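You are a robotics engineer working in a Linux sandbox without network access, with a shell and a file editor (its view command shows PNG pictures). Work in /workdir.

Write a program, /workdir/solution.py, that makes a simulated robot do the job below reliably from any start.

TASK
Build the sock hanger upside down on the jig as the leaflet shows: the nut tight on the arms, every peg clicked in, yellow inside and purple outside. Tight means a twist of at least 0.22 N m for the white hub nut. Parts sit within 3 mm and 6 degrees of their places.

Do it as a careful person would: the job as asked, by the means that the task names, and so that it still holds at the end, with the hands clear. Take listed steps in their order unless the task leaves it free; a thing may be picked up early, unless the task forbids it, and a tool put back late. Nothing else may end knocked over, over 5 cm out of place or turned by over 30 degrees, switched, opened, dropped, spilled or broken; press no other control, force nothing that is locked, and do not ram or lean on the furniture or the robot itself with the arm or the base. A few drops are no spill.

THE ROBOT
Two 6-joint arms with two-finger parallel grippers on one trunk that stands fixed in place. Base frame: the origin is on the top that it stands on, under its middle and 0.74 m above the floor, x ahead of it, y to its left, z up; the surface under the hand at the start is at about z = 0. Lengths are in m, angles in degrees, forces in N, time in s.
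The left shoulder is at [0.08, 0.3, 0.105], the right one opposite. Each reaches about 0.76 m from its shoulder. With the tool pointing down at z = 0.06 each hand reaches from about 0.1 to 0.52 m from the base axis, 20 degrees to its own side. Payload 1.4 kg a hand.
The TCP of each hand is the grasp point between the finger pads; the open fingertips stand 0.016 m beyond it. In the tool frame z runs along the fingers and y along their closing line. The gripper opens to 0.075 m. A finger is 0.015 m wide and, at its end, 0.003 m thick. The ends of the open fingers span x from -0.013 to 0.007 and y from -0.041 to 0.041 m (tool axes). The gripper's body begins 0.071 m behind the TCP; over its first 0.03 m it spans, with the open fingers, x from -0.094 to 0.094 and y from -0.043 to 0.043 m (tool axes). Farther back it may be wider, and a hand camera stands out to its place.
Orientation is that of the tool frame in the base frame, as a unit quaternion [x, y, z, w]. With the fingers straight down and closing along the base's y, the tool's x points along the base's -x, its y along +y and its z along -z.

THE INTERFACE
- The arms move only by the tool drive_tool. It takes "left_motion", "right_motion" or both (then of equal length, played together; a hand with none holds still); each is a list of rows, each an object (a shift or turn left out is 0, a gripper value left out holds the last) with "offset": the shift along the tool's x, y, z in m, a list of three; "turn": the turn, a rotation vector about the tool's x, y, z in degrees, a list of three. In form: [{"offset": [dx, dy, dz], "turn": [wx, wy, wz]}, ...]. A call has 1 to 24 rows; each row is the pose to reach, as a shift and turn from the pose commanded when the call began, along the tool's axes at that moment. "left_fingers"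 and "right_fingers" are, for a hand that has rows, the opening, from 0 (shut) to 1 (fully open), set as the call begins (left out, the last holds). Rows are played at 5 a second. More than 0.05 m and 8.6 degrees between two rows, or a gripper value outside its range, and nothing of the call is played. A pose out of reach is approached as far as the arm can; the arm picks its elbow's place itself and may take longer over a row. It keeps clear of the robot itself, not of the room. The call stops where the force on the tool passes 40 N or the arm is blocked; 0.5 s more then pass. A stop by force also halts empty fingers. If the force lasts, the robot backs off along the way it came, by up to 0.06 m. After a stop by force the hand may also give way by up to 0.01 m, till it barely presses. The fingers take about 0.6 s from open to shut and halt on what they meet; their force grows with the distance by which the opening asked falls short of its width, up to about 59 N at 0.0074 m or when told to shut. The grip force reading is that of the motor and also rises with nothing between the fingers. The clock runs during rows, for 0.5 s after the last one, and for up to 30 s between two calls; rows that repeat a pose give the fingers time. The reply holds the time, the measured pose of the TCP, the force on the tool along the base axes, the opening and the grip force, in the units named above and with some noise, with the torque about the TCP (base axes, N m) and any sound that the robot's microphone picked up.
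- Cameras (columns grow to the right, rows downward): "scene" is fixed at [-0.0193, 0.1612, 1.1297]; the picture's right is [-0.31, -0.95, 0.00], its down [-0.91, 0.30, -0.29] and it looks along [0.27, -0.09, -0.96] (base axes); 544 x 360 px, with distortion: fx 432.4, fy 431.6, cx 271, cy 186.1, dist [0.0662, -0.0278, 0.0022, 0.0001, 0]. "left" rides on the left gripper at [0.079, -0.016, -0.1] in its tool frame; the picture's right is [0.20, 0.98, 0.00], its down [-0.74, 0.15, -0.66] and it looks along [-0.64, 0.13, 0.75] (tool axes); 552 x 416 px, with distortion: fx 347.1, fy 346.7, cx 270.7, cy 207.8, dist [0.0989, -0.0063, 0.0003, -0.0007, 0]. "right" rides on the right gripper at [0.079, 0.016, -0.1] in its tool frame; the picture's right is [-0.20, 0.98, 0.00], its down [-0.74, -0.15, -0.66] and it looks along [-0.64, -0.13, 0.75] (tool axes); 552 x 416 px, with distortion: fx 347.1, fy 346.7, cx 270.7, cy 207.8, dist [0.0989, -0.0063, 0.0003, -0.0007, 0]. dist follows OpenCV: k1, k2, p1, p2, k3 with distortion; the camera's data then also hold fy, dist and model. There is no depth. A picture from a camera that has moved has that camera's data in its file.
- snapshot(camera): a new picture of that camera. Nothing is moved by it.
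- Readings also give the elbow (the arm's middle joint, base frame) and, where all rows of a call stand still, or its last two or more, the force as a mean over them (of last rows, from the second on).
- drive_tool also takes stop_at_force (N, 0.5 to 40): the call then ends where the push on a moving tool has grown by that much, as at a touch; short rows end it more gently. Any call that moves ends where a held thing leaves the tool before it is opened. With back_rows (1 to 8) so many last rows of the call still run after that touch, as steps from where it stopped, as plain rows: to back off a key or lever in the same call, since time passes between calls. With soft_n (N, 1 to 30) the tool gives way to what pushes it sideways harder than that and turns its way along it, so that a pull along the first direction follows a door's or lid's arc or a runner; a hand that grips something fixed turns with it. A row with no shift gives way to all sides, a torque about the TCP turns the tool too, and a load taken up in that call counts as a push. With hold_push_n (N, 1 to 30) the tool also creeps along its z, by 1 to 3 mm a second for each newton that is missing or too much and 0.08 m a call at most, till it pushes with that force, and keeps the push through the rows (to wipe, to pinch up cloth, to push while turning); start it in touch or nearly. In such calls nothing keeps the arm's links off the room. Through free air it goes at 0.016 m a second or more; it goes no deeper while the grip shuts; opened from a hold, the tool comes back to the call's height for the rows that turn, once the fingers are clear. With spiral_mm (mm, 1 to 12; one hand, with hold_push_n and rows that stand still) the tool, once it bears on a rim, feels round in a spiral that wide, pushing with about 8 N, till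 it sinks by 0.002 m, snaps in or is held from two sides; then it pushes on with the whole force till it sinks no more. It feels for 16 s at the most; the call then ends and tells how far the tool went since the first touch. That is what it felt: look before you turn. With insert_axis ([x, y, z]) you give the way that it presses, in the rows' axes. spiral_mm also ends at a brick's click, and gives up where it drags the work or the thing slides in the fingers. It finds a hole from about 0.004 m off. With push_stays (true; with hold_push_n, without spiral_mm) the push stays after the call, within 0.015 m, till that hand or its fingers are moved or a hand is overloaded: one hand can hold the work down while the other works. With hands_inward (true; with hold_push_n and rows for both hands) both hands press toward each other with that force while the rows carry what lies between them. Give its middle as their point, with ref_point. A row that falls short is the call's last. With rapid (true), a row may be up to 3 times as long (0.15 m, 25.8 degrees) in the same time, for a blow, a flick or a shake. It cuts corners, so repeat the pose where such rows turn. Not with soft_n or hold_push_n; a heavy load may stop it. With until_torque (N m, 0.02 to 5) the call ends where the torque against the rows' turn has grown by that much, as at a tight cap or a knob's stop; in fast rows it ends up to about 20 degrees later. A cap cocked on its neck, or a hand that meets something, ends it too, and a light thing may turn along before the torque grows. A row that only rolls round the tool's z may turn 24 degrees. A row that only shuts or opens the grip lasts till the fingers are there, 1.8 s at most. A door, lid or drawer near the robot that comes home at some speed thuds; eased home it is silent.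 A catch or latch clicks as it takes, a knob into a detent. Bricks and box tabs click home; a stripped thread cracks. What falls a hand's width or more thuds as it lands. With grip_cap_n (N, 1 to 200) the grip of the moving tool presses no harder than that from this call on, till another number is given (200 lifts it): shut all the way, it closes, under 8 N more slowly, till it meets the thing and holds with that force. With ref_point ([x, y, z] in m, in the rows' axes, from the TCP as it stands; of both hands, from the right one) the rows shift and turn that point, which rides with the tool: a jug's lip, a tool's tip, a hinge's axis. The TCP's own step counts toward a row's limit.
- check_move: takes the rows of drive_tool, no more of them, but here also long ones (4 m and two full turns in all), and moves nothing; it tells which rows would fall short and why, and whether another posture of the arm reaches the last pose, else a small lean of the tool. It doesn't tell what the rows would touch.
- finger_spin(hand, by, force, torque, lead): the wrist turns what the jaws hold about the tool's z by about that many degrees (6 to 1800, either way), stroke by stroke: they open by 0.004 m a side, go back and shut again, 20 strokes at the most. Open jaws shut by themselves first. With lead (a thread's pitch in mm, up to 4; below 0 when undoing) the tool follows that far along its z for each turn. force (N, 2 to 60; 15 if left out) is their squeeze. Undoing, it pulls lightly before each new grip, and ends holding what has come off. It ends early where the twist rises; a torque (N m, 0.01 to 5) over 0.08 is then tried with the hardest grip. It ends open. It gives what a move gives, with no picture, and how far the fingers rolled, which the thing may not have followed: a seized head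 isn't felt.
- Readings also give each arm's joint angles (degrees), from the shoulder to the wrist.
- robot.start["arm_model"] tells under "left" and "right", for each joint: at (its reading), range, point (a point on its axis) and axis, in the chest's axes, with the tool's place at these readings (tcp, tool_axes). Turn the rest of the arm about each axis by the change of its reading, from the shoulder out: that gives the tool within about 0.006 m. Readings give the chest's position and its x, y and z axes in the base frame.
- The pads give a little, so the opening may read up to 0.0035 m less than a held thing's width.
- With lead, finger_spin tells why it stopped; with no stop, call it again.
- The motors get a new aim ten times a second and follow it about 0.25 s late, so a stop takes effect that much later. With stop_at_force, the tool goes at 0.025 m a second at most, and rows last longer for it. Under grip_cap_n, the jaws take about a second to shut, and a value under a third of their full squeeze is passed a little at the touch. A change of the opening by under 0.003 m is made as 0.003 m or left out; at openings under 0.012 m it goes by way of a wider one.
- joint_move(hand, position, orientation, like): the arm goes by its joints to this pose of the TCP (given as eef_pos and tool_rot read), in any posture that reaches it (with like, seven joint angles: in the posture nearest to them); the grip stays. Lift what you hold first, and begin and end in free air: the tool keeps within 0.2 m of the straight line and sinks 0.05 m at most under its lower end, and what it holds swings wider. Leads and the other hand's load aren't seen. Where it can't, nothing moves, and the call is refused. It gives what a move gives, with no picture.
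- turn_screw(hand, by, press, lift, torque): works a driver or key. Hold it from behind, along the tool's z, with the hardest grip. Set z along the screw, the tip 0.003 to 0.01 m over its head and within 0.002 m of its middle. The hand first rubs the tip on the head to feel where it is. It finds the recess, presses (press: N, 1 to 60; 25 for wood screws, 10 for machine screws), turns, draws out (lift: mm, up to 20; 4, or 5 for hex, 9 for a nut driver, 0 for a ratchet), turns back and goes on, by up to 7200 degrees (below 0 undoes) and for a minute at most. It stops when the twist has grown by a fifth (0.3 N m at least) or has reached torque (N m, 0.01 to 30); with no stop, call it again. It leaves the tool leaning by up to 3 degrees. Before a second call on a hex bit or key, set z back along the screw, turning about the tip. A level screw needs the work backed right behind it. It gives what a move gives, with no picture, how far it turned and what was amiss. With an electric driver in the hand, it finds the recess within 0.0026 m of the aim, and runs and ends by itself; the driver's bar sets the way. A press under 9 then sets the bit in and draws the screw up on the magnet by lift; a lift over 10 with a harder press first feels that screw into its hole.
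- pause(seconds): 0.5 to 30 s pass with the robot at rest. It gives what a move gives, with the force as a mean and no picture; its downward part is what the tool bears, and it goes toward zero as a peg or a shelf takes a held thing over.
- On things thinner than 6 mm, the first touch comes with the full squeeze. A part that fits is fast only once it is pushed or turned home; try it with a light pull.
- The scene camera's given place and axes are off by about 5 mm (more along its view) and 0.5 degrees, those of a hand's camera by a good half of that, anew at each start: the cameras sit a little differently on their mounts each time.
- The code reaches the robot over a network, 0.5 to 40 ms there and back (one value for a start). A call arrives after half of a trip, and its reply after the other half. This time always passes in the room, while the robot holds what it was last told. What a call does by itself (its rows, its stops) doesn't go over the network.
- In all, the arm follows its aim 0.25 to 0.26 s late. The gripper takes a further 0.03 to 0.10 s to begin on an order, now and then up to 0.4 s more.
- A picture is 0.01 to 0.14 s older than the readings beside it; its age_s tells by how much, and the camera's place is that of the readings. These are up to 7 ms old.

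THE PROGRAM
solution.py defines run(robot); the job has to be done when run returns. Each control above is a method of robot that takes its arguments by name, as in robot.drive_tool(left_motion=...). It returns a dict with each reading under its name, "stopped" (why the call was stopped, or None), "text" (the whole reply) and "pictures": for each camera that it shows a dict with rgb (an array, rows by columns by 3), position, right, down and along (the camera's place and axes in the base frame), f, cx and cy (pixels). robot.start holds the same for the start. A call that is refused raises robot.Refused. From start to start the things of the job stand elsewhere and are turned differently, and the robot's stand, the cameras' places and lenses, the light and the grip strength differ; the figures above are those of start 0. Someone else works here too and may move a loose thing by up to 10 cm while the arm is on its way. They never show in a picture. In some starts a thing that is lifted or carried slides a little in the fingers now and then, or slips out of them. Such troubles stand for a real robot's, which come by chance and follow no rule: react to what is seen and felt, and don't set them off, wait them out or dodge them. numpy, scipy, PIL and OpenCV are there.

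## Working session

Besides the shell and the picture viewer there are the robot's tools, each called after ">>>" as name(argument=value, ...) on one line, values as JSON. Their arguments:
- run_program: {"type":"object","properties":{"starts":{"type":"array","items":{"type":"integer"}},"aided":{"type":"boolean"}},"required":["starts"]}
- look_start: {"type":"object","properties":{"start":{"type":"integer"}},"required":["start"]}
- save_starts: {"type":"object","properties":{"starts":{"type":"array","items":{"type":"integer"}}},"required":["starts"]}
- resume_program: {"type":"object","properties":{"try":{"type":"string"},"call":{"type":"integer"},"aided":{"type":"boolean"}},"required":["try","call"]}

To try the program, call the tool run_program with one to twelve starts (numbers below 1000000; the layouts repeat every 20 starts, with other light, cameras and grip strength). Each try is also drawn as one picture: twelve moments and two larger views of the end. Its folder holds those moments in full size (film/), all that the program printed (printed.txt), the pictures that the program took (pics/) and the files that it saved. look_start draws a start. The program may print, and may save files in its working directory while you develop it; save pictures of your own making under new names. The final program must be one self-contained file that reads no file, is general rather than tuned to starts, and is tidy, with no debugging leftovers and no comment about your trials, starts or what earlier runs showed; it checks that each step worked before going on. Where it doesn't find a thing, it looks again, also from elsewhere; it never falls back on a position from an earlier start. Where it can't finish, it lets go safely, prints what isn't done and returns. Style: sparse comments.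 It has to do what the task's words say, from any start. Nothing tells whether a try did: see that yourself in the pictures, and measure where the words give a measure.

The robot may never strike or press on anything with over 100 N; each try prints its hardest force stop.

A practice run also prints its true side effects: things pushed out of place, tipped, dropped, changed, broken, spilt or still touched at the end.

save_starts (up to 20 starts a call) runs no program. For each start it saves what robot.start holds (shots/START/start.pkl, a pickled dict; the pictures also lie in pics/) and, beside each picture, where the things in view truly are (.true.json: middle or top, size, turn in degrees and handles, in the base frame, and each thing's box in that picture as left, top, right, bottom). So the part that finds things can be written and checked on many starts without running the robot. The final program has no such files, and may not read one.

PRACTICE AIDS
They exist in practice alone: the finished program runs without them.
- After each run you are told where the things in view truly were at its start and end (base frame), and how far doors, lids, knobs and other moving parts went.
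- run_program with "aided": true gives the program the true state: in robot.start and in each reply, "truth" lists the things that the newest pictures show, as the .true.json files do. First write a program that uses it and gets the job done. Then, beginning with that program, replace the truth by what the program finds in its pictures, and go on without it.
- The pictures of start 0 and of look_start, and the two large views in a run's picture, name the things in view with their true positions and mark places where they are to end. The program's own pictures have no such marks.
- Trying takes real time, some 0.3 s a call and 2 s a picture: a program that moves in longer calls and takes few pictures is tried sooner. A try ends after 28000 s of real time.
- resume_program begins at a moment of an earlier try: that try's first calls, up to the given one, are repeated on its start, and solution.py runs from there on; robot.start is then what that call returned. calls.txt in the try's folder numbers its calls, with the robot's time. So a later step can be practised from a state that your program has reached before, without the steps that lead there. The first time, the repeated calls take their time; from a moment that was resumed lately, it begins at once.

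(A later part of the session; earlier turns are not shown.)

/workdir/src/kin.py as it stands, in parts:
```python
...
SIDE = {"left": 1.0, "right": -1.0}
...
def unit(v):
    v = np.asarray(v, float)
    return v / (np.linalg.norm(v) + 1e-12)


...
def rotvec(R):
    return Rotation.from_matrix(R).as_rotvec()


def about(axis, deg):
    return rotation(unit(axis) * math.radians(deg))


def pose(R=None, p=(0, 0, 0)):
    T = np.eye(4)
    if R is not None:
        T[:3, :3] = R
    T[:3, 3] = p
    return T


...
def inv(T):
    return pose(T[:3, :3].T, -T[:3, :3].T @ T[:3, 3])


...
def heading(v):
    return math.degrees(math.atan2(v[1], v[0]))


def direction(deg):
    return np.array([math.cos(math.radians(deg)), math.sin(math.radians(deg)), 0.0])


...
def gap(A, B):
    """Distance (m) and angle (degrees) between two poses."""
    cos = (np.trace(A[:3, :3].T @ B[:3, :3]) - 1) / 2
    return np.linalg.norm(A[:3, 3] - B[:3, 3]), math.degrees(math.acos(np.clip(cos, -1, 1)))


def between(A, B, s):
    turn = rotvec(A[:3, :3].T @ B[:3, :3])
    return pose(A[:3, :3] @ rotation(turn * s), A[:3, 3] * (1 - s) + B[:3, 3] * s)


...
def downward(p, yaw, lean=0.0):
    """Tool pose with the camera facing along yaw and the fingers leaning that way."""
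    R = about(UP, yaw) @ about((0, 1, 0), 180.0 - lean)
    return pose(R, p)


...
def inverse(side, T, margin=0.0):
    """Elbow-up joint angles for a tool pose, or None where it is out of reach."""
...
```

```bash
cd /workdir; cat > dev/x1.py <<'E'

import pickle, time, os, sys
LOG=[]
def run(robot):
    np.set_printoptions(precision=4,suppress=True,linewidth=160)
    print(robot.start.keys())
    cmd={h:downward((0.4,0.3*SIDE[h],0.12),0) for h in SIDE}
    def go(h,T,f=None,show=False,**kw):
        assert inverse(h,T) is not None,(h,T)
        d,a=gap(cmd[h],T); n=max(2,int(np.ceil(max(d/0.03,a/7))))
        rows=[]
        for s in list(np.linspace(0,1,n+1)[1:])+[1,1]:
            D=inv(cmd[h])@between(cmd[h],T,s)
            rows.append({'offset':D[:3,3].tolist(),'turn':np.degrees(rotvec(D[:3,:3])).tolist()})
        if f is not None: kw[h+'_fingers']=f
        t=time.time()
        r=robot.drive_tool(**{h+'_motion':rows[:24]},**kw)
        cmd[h]=T
        q=np.delete(r[h+'_joint angles'],2)
        print(h,r['clock'],round(time.time()-t,2),r['stopped'],(np.array(r[h+'_eef_pos'])-T[:3,3])*1e3,q-inverse(h,T),r[h+'_ft_force'],list(r['pictures']))
        if show: print(r['text'],r.keys())
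        return r
    def snap(h):
        t=time.time()
        r=robot.snapshot(camera=h); LOG.append(r); print('snap',len(LOG)-1,r['clock'],round(time.time()-t,2))
        return r
    def aim(h,target,dist,yaw,lean_dir=None):
        for lean in range(0,60,3):
            base=heading(np.array(target)-(0.06,0.3*SIDE[h],0))
            R=about(direction(base+90),-lean)@downward((0,0,0),base+yaw)[:3,:3]
            cam=np.array([0.079,-0.016*SIDE[h],-0.1]); al=unit([-0.55,0.12*SIDE[h],0.82])
            T=pose(R,np.array(target)-R@(cam+al*dist))
            if inverse(h,T,3) is not None: return T
    go('left',cmd['left'],show=True)
    go('right',cmd['right'])
    r=snap('right'); print(r['text'],r.keys()); print(r.get('truth'))
    go('right',downward((0.35,-0.3,0.17),0,15))
    for yaw in (0,-45,-90,-112,0,45,90):
        go('right',aim('right',(0.495,-0.095,0.08),0.21,yaw)); snap('right')
    go('right',aim('right',(0.325,-0.165,0.05),0.2,90)); snap('right')
    for yaw in (45,0,-45,-90):
        go('right',aim('right',(0.325,-0.165,0.05),0.2,yaw)); snap('right')
    go('right',downward((0.25,-0.25,0.13),0,0))
    go('right',downward((0.142,-0.176,0.10),55,0)); snap('right')
    go('right',downward((0.142,-0.176,0.045),55,0)); snap('right')
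    go('right',downward((0.142,-0.176,0.10),55,0),f=0.0); snap('right')
    go('left',downward((0.372,0.479,0.10),73,0)); snap('left')
    go('left',downward((0.372,0.479,0.04),73,0)); snap('left')
    go('left',downward((0.372,0.479,0.04),-17,0)); snap('left')
    go('left',downward((0.35,0.485,0.04),-17,25)); snap('left')
    go('left',downward((0.40,0.35,0.2),-15,35)); snap('left')
    for y in (0.27,0.19,0.11,0.04):
        go('left',downward((0.57,y+0.03,0.2),-5,35)); snap('left')
    for y in (0.04,0.13,0.24):
        go('left',downward((0.52,y+0.03,0.13),-5,25)); snap('left')
    snap('scene')
    pickle.dump(LOG,open('log.pkl','wb'))
E
cat src/kin.py dev/x1.py > solution.py
```

```text
(no output)
```

>>> run_program(starts=[3], aided=true)

```text
start 3: the program crashed; ended at 3 s after 3 calls; force stops 0; side effects: none; picture: runs/003_start3/film.png
truly, at the start (base frame, m): hanger hub middle [0.495, -0.095, 0.056], turned -90.0 degrees; hanger arm middle [0.602, 0.422, 0.008], turned 100.0 degrees; hanger arm middle [0.372, 0.479, 0.008], turned 73.0 degrees; hanger arm middle [0.28, 0.554, 0.008], turned -77.0 degrees; hanger arm middle [0.516, 0.435, 0.008], turned -131.0 degrees; hanger arm middle [0.211, 0.313, 0.008], turned 118.0 degrees; hanger arm middle [0.47, 0.337, 0.008], turned -163.0 degrees; white hub nut middle [0.142, -0.176, 0.011], turned -77.0 degrees; yellow hanger peg middle [0.277, -0.09, 0.037], turned -90.0 degrees; yellow hanger peg middle [0.325, -0.14, 0.037], turned -90.0 degrees; yellow hanger peg middle [0.277, -0.19, 0.037], turned -90.0 degrees; yellow hanger peg middle [0.325, -0.24, 0.037], turned -90.0 degrees; yellow hanger peg middle [0.373, -0.19, 0.037], turned -90.0 degrees; purple hanger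 peg middle [0.277, -0.14, 0.037], turned -90.0 degrees; purple hanger peg middle [0.277, -0.24, 0.037], turned -90.0 degrees; purple hanger peg middle [0.325, -0.19, 0.037], turned -90.0 degrees
truly, at the end (base frame, m): hanger hub middle [0.495, -0.095, 0.056], turned -90.0 degrees; hanger arm middle [0.602, 0.422, 0.008], turned 100.0 degrees; hanger arm middle [0.372, 0.479, 0.008], turned 73.0 degrees; hanger arm middle [0.28, 0.554, 0.008], turned -77.0 degrees; hanger arm middle [0.516, 0.435, 0.008], turned -131.0 degrees; hanger arm middle [0.211, 0.313, 0.008], turned 118.0 degrees; hanger arm middle [0.47, 0.337, 0.008], turned -163.0 degrees; white hub nut middle [0.142, -0.176, 0.011], turned -77.0 degrees; yellow hanger peg middle [0.277, -0.09, 0.037], turned -90.0 degrees; yellow hanger peg middle [0.325, -0.14, 0.037], turned -90.0 degrees; yellow hanger peg middle [0.277, -0.19, 0.037], turned -90.0 degrees; yellow hanger peg middle [0.325, -0.24, 0.037], turned -90.0 degrees; yellow hanger peg middle [0.373, -0.19, 0.037], turned -90.0 degrees; purple hanger peg middle [0.277, -0.14, 0.037], turned -90.0 degrees; purple hanger peg middle [0.277, -0.24, 0.037], turned -90.0 degrees; purple hanger peg middle [0.325, -0.19, 0.037], turned -90.0 degrees
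 'clock', 'left_eef_pos', 'left_tool_rot', 'left_ft_force', 'left_moment', 'left_gripper_width', 'left_grip_force', 'left_joint angles', 'left_elbow', 'right_eef_pos', 'right_tool_rot', 'right_ft_force', 'right_moment', 'right_gripper_width', 'right_grip_force', 'right_joint angles', 'right_elbow', 'chest position', 'chest axes', 'truth', 'pictures', 'arm_model'])
left 1.3 0.59 None [-3.5 -3.7 -9.8] [ 0.4     0.5273  1.7334 -0.8607 -0.3     0.4   ] [-0.3, 0.3, -0.6] []
clock: 1.3
left_eef_pos: [0.3965, 0.2963, 0.1102]
left_tool_rot: [0.0, 1.0, -0.003, -0.012]
left_ft_force: [-0.3, 0.3, -0.6]
left_mean force: [-0.15, 0.29, 0.01]
left_moment: [-0.02, 0.0, 0.01]
left_gripper_width: 0.0749
left_grip_force: 0.1
left_joint angles: [0.4, 25.7, 0.0, 76.6, 79.1, 89.7, 0.4]
left_elbow: [0.1949, 0.2991, 0.343]
right_eef_pos: [0.3971, -0.2968, 0.1184]
right_tool_rot: [0.001, 1.0, 0.002, -0.019]
right_ft_force: [-0.4, 0.8, -0.5]
right_mean force: [0.02, 0.05, 0.21]
right_moment: [0.0, 0.01, 0.01]
right_gripper_width: 0.0749
right_grip_force: 0.0
right_joint angles: [0.4, 26.7, 0.0, 73.4, 82.1, 89.7, 0.4]
right_elbow: [0.1989, -0.2992, 0.341]
left joints allow a turn about the tool's z of: [120.0, -120.0]
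chest position: [-0.0, 0.0001, 0.105]
chest axes: [[1.0, 0.0, 0.0], [0.0, 1.0, 0.0], [0.0, 0.0, 1.0]] dict_keys(['stopped', 'text', 'clock', 'left_eef_pos', 'left_tool_rot', 'left_ft_force', 'left_mean force', 'left_moment', 'left_gripper_width', 'left_grip_force', 'left_joint angles', 'left_elbow', 'right_eef_pos', 'right_tool_rot', 'right_ft_force', 'right_mean force', 'right_moment', 'right_gripper_width', 'right_grip_force', 'right_joint angles', 'right_elbow', "left joints allow a turn about the tool's z of", 'chest position', 'chest axes', 'truth', 'pictures'])
right 2.7 0.57 None [-2.9  3.2 -1.6] [ 0.4     1.5273 -1.4666  2.1393 -0.3     0.4   ] [-0.2, 0.5, -0.4] []
Traceback (most recent call last):
  File "solution.py", line 182, in run
    r=snap('right'); print(r['text'],r.keys()); print(r.get('truth'))
  File "solution.py", line 171, in snap
    r=robot.snapshot(camera=h); LOG.append(r); print('snap',len(LOG)-1,r['clock'],round(time.time()-t,2))
                                                                       ~^^^^^^^^^
KeyError: 'clock'
```

```bash
cd /workdir; python3 - <<'E'
s=open('dev/x1.py').read()
s=s.replace("LOG.append(r); print('snap',len(LOG)-1,r['clock'],","r['last']=last.get('r'); LOG.append(r); print('snap',len(LOG)-1,")
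s=s.replace("        cmd[h]=T\n","        cmd[h]=T; last['r']=r\n").replace("LOG=[]","LOG=[]; last={}").replace(",show=True","").replace("; print(r.get('truth'))","; print(str(r.get('truth'))[:500])")
open('dev/x1.py','w').write(s)
E
cat src/kin.py dev/x1.py > solution.py
```

```text
(no output)
```

>>> run_program(starts=[3], aided=true)

```text
start 3: the program crashed; ended at 58 s after 49 calls; force stops 0; side effects: none; picture: runs/004_start3/film.png
truly, at the start (base frame, m): hanger hub middle [0.495, -0.095, 0.056], turned -90.0 degrees; hanger arm middle [0.602, 0.422, 0.008], turned 100.0 degrees; hanger arm middle [0.372, 0.479, 0.008], turned 73.0 degrees; hanger arm middle [0.28, 0.554, 0.008], turned -77.0 degrees; hanger arm middle [0.516, 0.435, 0.008], turned -131.0 degrees; hanger arm middle [0.211, 0.313, 0.008], turned 118.0 degrees; hanger arm middle [0.47, 0.337, 0.008], turned -163.0 degrees; white hub nut middle [0.142, -0.176, 0.011], turned -77.0 degrees; yellow hanger peg middle [0.277, -0.09, 0.037], turned -90.0 degrees; yellow hanger peg middle [0.325, -0.14, 0.037], turned -90.0 degrees; yellow hanger peg middle [0.277, -0.19, 0.037], turned -90.0 degrees; yellow hanger peg middle [0.325, -0.24, 0.037], turned -90.0 degrees; yellow hanger peg middle [0.373, -0.19, 0.037], turned -90.0 degrees; purple hanger peg middle [0.277, -0.14, 0.037], turned -90.0 degrees; purple hanger peg middle [0.277, -0.24, 0.037], turned -90.0 degrees; purple hanger peg middle [0.325, -0.19, 0.037], turned -90.0 degrees
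truly, at the end (base frame, m): hanger hub middle [0.495, -0.095, 0.056], turned -90.0 degrees; hanger arm middle [0.602, 0.422, 0.008], turned 100.0 degrees; hanger arm middle [0.364, 0.482, 0.008], turned 42.0 degrees; hanger arm middle [0.28, 0.554, 0.008], turned -77.0 degrees; hanger arm middle [0.516, 0.435, 0.008], turned -131.0 degrees; hanger arm middle [0.211, 0.313, 0.008], turned 118.0 degrees; hanger arm middle [0.47, 0.337, 0.008], turned -163.0 degrees; white hub nut middle [0.142, -0.176, 0.011], turned -77.0 degrees; yellow hanger peg middle [0.277, -0.09, 0.037], turned -90.0 degrees; yellow hanger peg middle [0.325, -0.14, 0.037], turned -90.0 degrees; yellow hanger peg middle [0.277, -0.19, 0.037], turned -90.0 degrees; yellow hanger peg middle [0.325, -0.24, 0.037], turned -90.0 degrees; yellow hanger peg middle [0.373, -0.14, 0.037], turned -90.0 degrees; yellow hanger peg middle [0.373, -0.19, 0.037], turned -90.0 degrees; purple hanger peg middle [0.277, -0.14, 0.037], turned -90.0 degrees; purple hanger peg middle [0.277, -0.24, 0.037], turned -90.0 degrees
 -2.0701  2.4412 -1.2    -0.0672] [1.8, 1.0, -0.2] []
snap 9 0.59
right 29.0 1.23 None [-3.559   3.2973  2.9155] [ 0.2011  1.4412 -1.919   2.3779 -1.2    -0.0031] [1.0, 0.3, 0.2] []
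snap 10 0.49
right 31.4 1.27 None [-2.4664  3.3036  2.0155] [ 0.1597  1.8002 -2.11    2.5097 -1.2    -0.1445] [0.0, 1.1, 0.3] []
snap 11 0.53
right 33.8 1.24 None [-2.0027  3.559   1.6155] [ 0.2295  1.7408 -2.1467  2.4059 -1.      0.1253] [0.3, 0.5, 1.0] []
snap 12 0.65
right 36.7 1.49 None [0.  4.5 4.7] [ 0.5387  2.0666 -2.4636  2.497  -0.6     0.7387] [1.8, 0.0, -0.7] []
right 39.2 1.25 None [-3.2  3.6  9.9] [-0.2758  1.1224 -2.854   2.7316 -1.9     0.1242] [0.6, 0.9, 0.6] []
snap 13 0.64
right 40.6 0.68 None [-5.5  3.5 10.5] [ 0.2242  0.187  -2.3788  3.0918 -1.9     0.4242] [0.8, 0.4, 1.1] []
snap 14 0.43
right 42.0 0.71 None [-4.1  3.4  7.7] [-0.0758  1.1224 -2.254   2.2316 -1.9     0.0242] [0.3, -0.4, -0.8] []
snap 15 0.53
left 45.1 1.59 None [ -5.3  -4.  -10.2] [ 0.2362 -0.0097  2.5658 -0.9561  0.4     0.0362] [-0.9, -0.7, -1.0] []
snap 16 0.57
left 46.7 0.8 None [-5.5 -3.4 -7.9] [ 0.1362  0.1363  1.7466 -0.6828  0.4     0.0362] [0.4, -0.1, -0.3] []
snap 17 0.49
left 50.3 2.17 None [-6.3 -2.5 -9.8] [ 0.1363  0.9396  1.2361 -0.2757  0.5     0.4363] [1.5, 0.7, 0.4] []
snap 18 0.7
left 52.0 1.22 None [ -5.1  -4.5 -10.9] [ 0.4155  0.7294  1.4454 -0.7127  0.7909  0.5882] [1.8, 0.9, -0.7] []
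snap 19 0.49
left 54.6 1.35 None [ -1.2  -3.4 -12.5] [ 0.5188  0.4046  2.0199 -1.0027  0.1312  0.4522] [0.0, 1.0, -0.9] []
snap 20 0.52
left 56.8 1.15 None [ -1.5  -2.5 -11.7] [ 0.1572  0.3783  1.6894 -0.399  -0.2587  0.2391] [6.9, 0.0, 2.7] []
snap 21 0.63
left 58.3 0.86 None [ -2.4  -3.6 -11.2] [ 0.1772 -0.6226  3.4298 -1.4874 -0.7352  0.1746] [8.0, -0.6, 4.2] []
snap 22 0.46
Traceback (most recent call last):
  File "solution.py", line 199, in run
    go('left',downward((0.57,y+0.03,0.2),-5,35)); snap('left')
    ~~^^^^^^^^^^^^^^^^^^^^^^^^^^^^^^^^^^^^^^^^^^
  File "solution.py", line 155, in go
    assert inverse(h,T) is not None,(h,T)
           ^^^^^^^^^^^^^^^^^^^^^^^^
AssertionError: ('left', array([[-0.816 ,  0.0872,  0.5714,  0.57  ],
       [ 0.0714,  0.9962, -0.05  ,  0.14  ],
       [-0.5736,  0.    , -0.8192,  0.2   ],
       [ 0.    ,  0.    ,  0.    ,  1.    ]]))
```

```bash
cd /workdir; ls . runs/* ; cat runs/004*/printed.txt | cut -c1-220
```

```text
.:
dev
pics
runs
shots
solution.py
src
start0
v

runs/002_start0:
pics

runs/003_start3:
calls.txt
film
film.png
pics
printed.txt
solution.py

runs/004_start3:
calls.txt
film
film.png
pics
printed.txt
solution.py
dict_keys(['stopped', 'text', 'clock', 'left_eef_pos', 'left_tool_rot', 'left_ft_force', 'left_moment', 'left_gripper_width', 'left_grip_force', 'left_joint angles', 'left_elbow', 'right_eef_pos', 'right_tool_rot', 'righ
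left 1.3 0.65 None [-3.5 -3.7 -9.8] [ 0.4     0.5273  1.7334 -0.8607 -0.3     0.4   ] [-0.3, 0.3, -0.6] []
right 2.7 0.64 None [-2.9  3.2 -1.6] [ 0.4     1.5273 -1.4666  2.1393 -0.3     0.4   ] [-0.2, 0.5, -0.4] []
snap 0 0.82
taken dict_keys(['stopped', 'text', 'taken', 'truth', 'pictures', 'last'])
[{'name': 'hanger hub', 'centre': [0.495, -0.095, 0.056], 'size': [0.084, 0.084, 0.099], 'yaw': -90.0, 'tilt': 0, 'foot_top_z': [0.006, 0.105]}, {'name': 'hanger arm', 'centre': [0.602, 0.422, 0.008], 'size': [0.123, 0.0
right 4.2 0.73 None [-0.6  2.2 -0.2] [ 0.3     2.0607 -2.2584  2.5977 -0.1     0.4   ] [-0.2, -0.2, -0.2] []
right 6.8 1.21 None [-1.7196  2.1161 -2.1124] [-0.0544  2.0987 -3.0685  2.5672 -0.954   0.5051] [-2.2, -1.3, -1.3] []
snap 1 0.6
right 9.1 1.13 None [-1.9568  3.1578 -3.3456] [ 0.042   3.0468 -4.2884  3.3415 -1.1468 -0.0203] [1.5, 0.7, 0.3] []
snap 2 0.51
right 11.5 1.12 None [-1.4816  3.7079 -6.5717] [ 0.1621  2.8752 -3.4972  2.8206 -0.9139  0.0754] [2.3, 1.2, 0.5] []
snap 3 0.54
right 13.2 0.87 None [-1.828   3.4014 -6.8217] [ 0.1613  2.7913 -3.5956  3.0013 -0.9309  0.1659] [2.1, 1.1, -0.7] []
snap 4 0.67
right 17.4 2.14 None [-1.5196  2.4161 -3.2124] [-0.1544  2.7987 -3.9685  3.2672 -1.254   0.5051] [-0.7, 0.1, -0.8] []
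snap 5 0.66
right 19.8 1.22 None [-1.6551  1.9536 -5.6005] [-0.1622  2.5172 -3.0498  2.7284 -1.2179  0.5041] [5.9, 3.4, 1.8] []
snap 6 0.62
right 22.1 1.22 None [-2.436   3.7884 -3.1679] [ 0.1598  2.5373 -4.0423  3.3039 -1.1419  0.4038] [1.5, 1.0, 0.0] []
snap 7 0.54
right 24.3 1.1 None [-1.8973  2.941   2.0155] [ 0.0483  1.4668 -2.233   2.4662 -1.1     0.0442] [0.9, 0.4, 0.9] []
snap 8 0.5
right 26.7 1.23 None [-3.1036  3.6336  3.2155] [ 0.2369  1.3289 -2.0701  2.4412 -1.2    -0.0672] [1.8, 1.0, -0.2] []
snap 9 0.59
right 29.0 1.23 None [-3.559   3.2973  2.9155] [ 0.2011  1.4412 -1.919   2.3779 -1.2    -0.0031] [1.0, 0.3, 0.2] []
snap 10 0.49
right 31.4 1.27 None [-2.4664  3.3036  2.0155] [ 0.1597  1.8002 -2.11    2.5097 -1.2    -0.1445] [0.0, 1.1, 0.3] []
snap 11 0.53
right 33.8 1.24 None [-2.0027  3.559   1.6155] [ 0.2295  1.7408 -2.1467  2.4059 -1.      0.1253] [0.3, 0.5, 1.0] []
snap 12 0.65
right 36.7 1.49 None [0.  4.5 4.7] [ 0.5387  2.0666 -2.4636  2.497  -0.6     0.7387] [1.8, 0.0, -0.7] []
right 39.2 1.25 None [-3.2  3.6  9.9] [-0.2758  1.1224 -2.854   2.7316 -1.9     0.1242] [0.6, 0.9, 0.6] []
snap 13 0.64
right 40.6 0.68 None [-5.5  3.5 10.5] [ 0.2242  0.187  -2.3788  3.0918 -1.9     0.4242] [0.8, 0.4, 1.1] []
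snap 14 0.43
right 42.0 0.71 None [-4.1  3.4  7.7] [-0.0758  1.1224 -2.254   2.2316 -1.9     0.0242] [0.3, -0.4, -0.8] []
snap 15 0.53
left 45.1 1.59 None [ -5.3  -4.  -10.2] [ 0.2362 -0.0097  2.5658 -0.9561  0.4     0.0362] [-0.9, -0.7, -1.0] []
snap 16 0.57
left 46.7 0.8 None [-5.5 -3.4 -7.9] [ 0.1362  0.1363  1.7466 -0.6828  0.4     0.0362] [0.4, -0.1, -0.3] []
snap 17 0.49
left 50.3 2.17 None [-6.3 -2.5 -9.8] [ 0.1363  0.9396  1.2361 -0.2757  0.5     0.4363] [1.5, 0.7, 0.4] []
snap 18 0.7
left 52.0 1.22 None [ -5.1  -4.5 -10.9] [ 0.4155  0.7294  1.4454 -0.7127  0.7909  0.5882] [1.8, 0.9, -0.7] []
snap 19 0.49
left 54.6 1.35 None [ -1.2  -3.4 -12.5] [ 0.5188  0.4046  2.0199 -1.0027  0.1312  0.4522] [0.0, 1.0, -0.9] []
snap 20 0.52
left 56.8 1.15 None [ -1.5  -2.5 -11.7] [ 0.1572  0.3783  1.6894 -0.399  -0.2587  0.2391] [6.9, 0.0, 2.7] []
snap 21 0.63
left 58.3 0.86 None [ -2.4  -3.6 -11.2] [ 0.1772 -0.6226  3.4298 -1.4874 -0.7352  0.1746] [8.0, -0.6, 4.2] []
snap 22 0.46
Traceback (most recent call last):
  File "solution.py", line 199, in run
    go('left',downward((0.57,y+0.03,0.2),-5,35)); snap('left')
    ~~^^^^^^^^^^^^^^^^^^^^^^^^^^^^^^^^^^^^^^^^^^
  File "solution.py", line 155, in go
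    assert inverse(h,T) is not None,(h,T)
           ^^^^^^^^^^^^^^^^^^^^^^^^
AssertionError: ('left', array([[-0.816 ,  0.0872,  0.5714,  0.57  ],
       [ 0.0714,  0.9962, -0.05  ,  0.14  ],
       [-0.5736,  0.    , -0.8192,  0.2   ],
       [ 0.    ,  0.    ,  0.    ,  1.    ]]))
```

```bash
cd /workdir; ls runs/004_start3/pics | tr '\n' ' '; head -8 runs/004_start3/calls.txt | cut -c1-200; cat > dev/mos.py <<'E'
import sys,cv2,numpy as np,os
def mos(files,out,cols=3,scale=1.0,crop=None):
    ims=[]
    for f in files:
        im=cv2.imread(f) if isinstance(f,str) else f
        if crop: im=im[crop[1]:crop[3],crop[0]:crop[2]]
        im=cv2.resize(im,None,fx=scale,fy=scale,interpolation=cv2.INTER_CUBIC if scale>1 else cv2.INTER_AREA)
        if isinstance(f,str): cv2.putText(im,os.path.basename(f)[:-4],(4,16),0,0.55,(0,0,255),2)
        ims.append(im)
    h=max(i.shape[0] for i in ims);w=max(i.shape[1] for i in ims)
    cols=min(cols,len(ims));rows=(len(ims)+cols-1)//cols
    M=np.zeros((rows*h,cols*w,3),np.uint8)
    for k,i in enumerate(ims): M[k//cols*h:k//cols*h+i.shape[0],k%cols*w:k%cols*w+i.shape[1]]=i
    cv2.imwrite(out,M)
if __name__=='__main__':
    mos(sys.argv[4:],sys.argv[1],int(sys.argv[2]),float(sys.argv[3]))
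E
F=(runs/004_start3/pics/*.png); python3 dev/mos.py v/a.png 3 1 ${F[@]:4:9};  python3 dev/mos.py v/b.png 3 1 ${F[@]:15:9}
```

```text
000_left.json 000_left.png 000_right.json 000_right.png 000_scene.json 000_scene.png 003_right.json 003_right.png 007_right.json 007_right.png 009_right.json 009_right.png 011_right.json 011_right.png 014_right.json 014_right.png 016_right.json 016_right.png 019_right.json 019_right.png 021_right.json 021_right.png 023_right.json 023_right.png 026_right.json 026_right.png 028_right.json 028_right.png 030_right.json 030_right.png 033_right.json 033_right.png 037_right.json 037_right.png 039_right.json 039_right.png 041_right.json 041_right.png 044_left.json 044_left.png 046_left.json 046_left.png 049_left.json 049_left.png 051_left.json 051_left.png 053_left.json 053_left.png 056_left.json 056_left.png 058_left.json 058_left.png 1 1.3 s drive_tool
2 2.7 s drive_tool
3 2.7 s snapshot
4 4.2 s drive_tool
5 6.8 s drive_tool
6 6.8 s snapshot
7 9.1 s drive_tool
8 9.2 s snapshot
```

View /workdir/v/a.png

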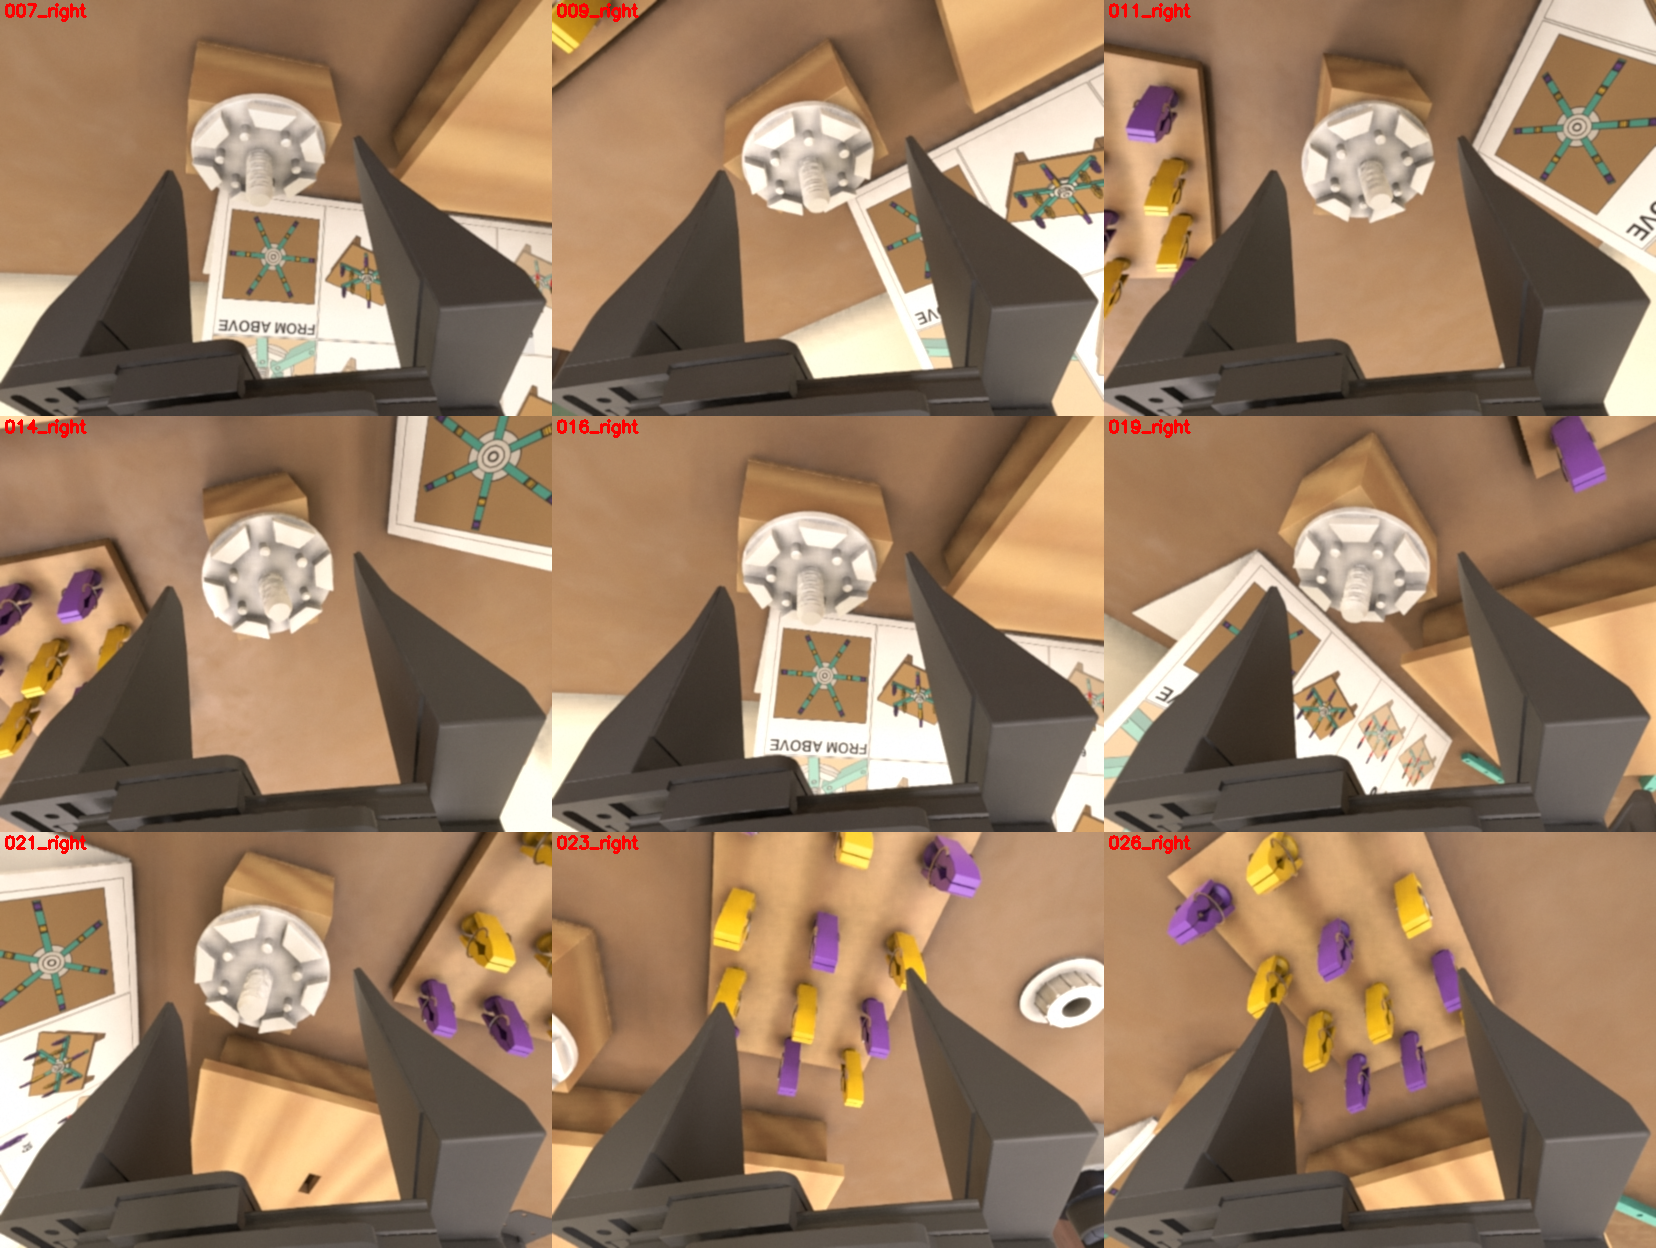

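View /workdir/v/b.png

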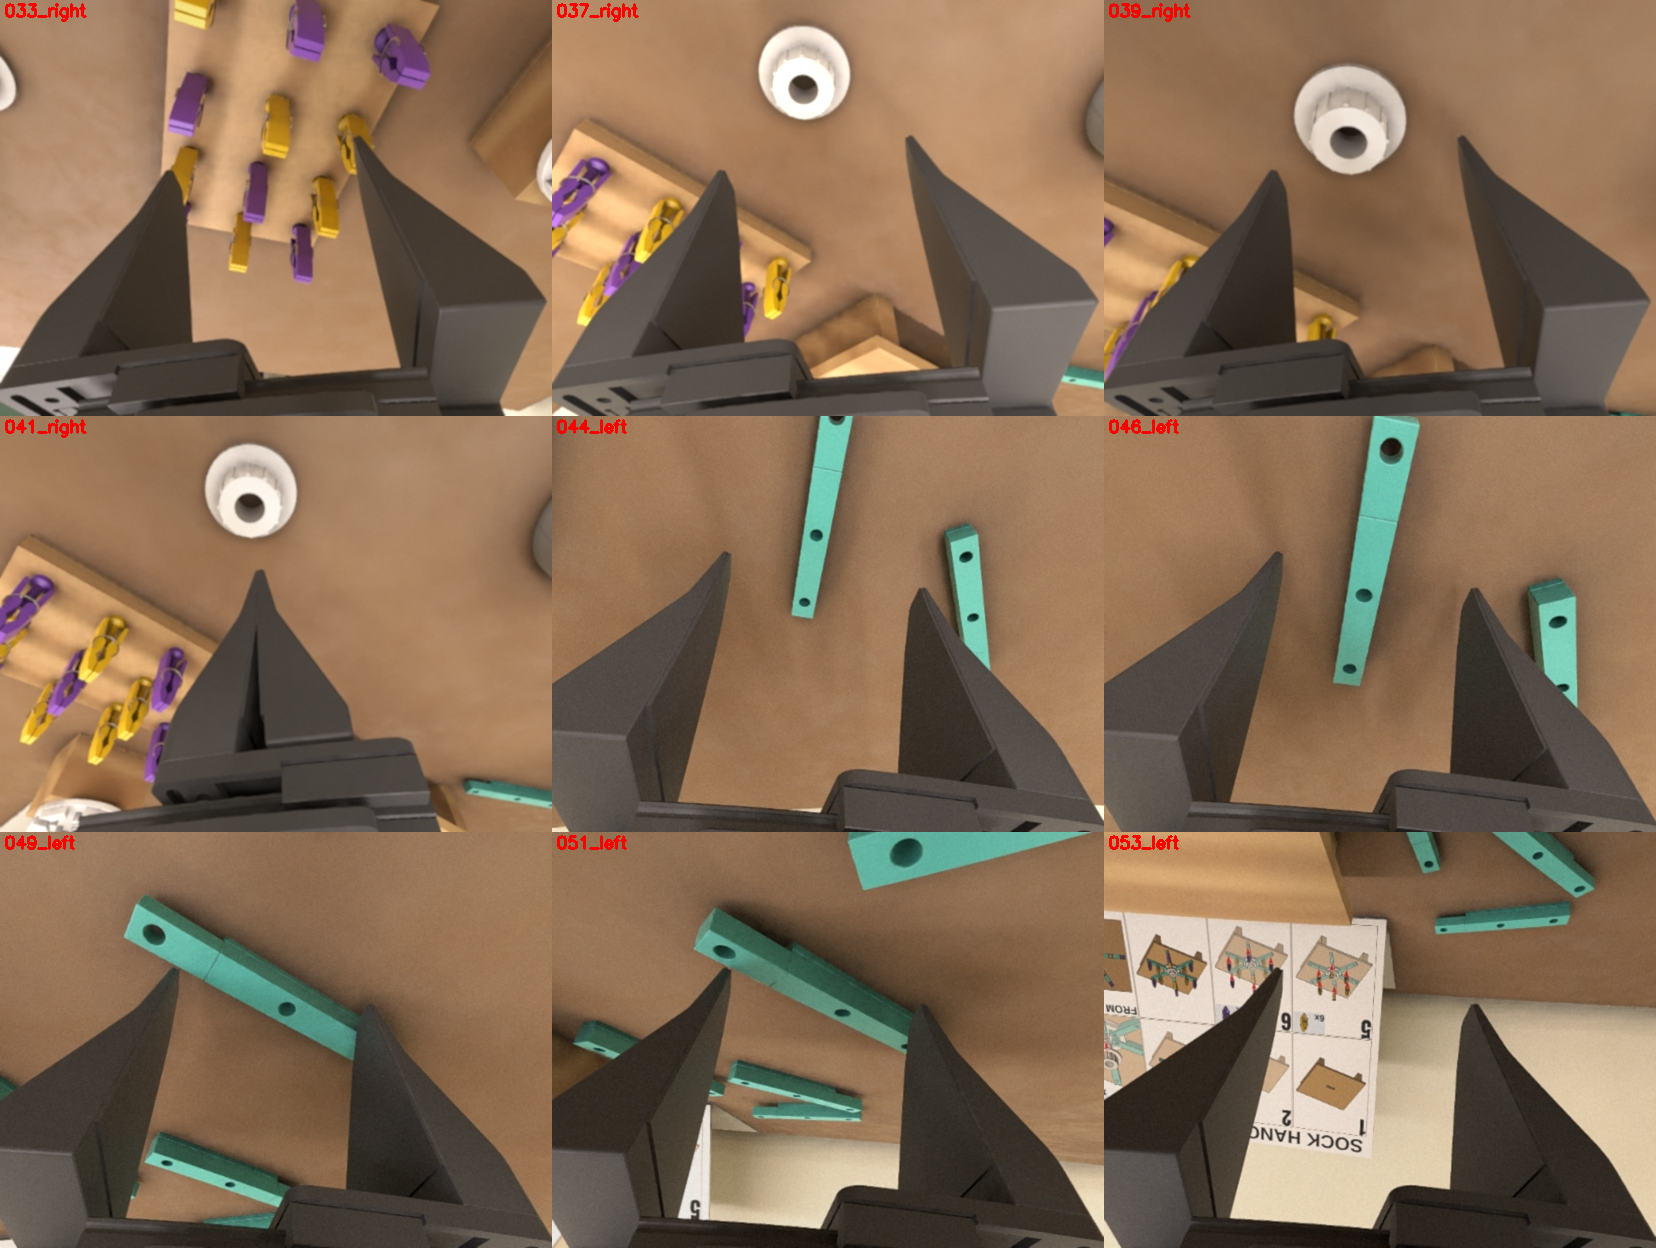

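```bash
cd /workdir; python3 - <<'E'
import sys; sys.path.insert(0,'dev')
from mos import *
P='runs/004_start3/pics/'
def c(f,x,y,s): return cv2.resize(cv2.imread(f)[y:y+s,x:x+s],(560,560),interpolation=cv2.INTER_CUBIC)[::-1,::-1].copy()
mos([c(P+'014_right.png',190,80,150),c(P+'007_right.png',185,75,150),c(P+'039_right.png',180,55,130),c(P+'041_right.png',0,140,200),c(P+'026_right.png',55,0,150),c('shots/0/pics/000_right.png',0,0,200)],'v/a.png')
mos([f'shots/{i}/pics/000_right.png' for i in range(20)],'v/b.png',5,0.62)
E
```

```text
(no output)
```

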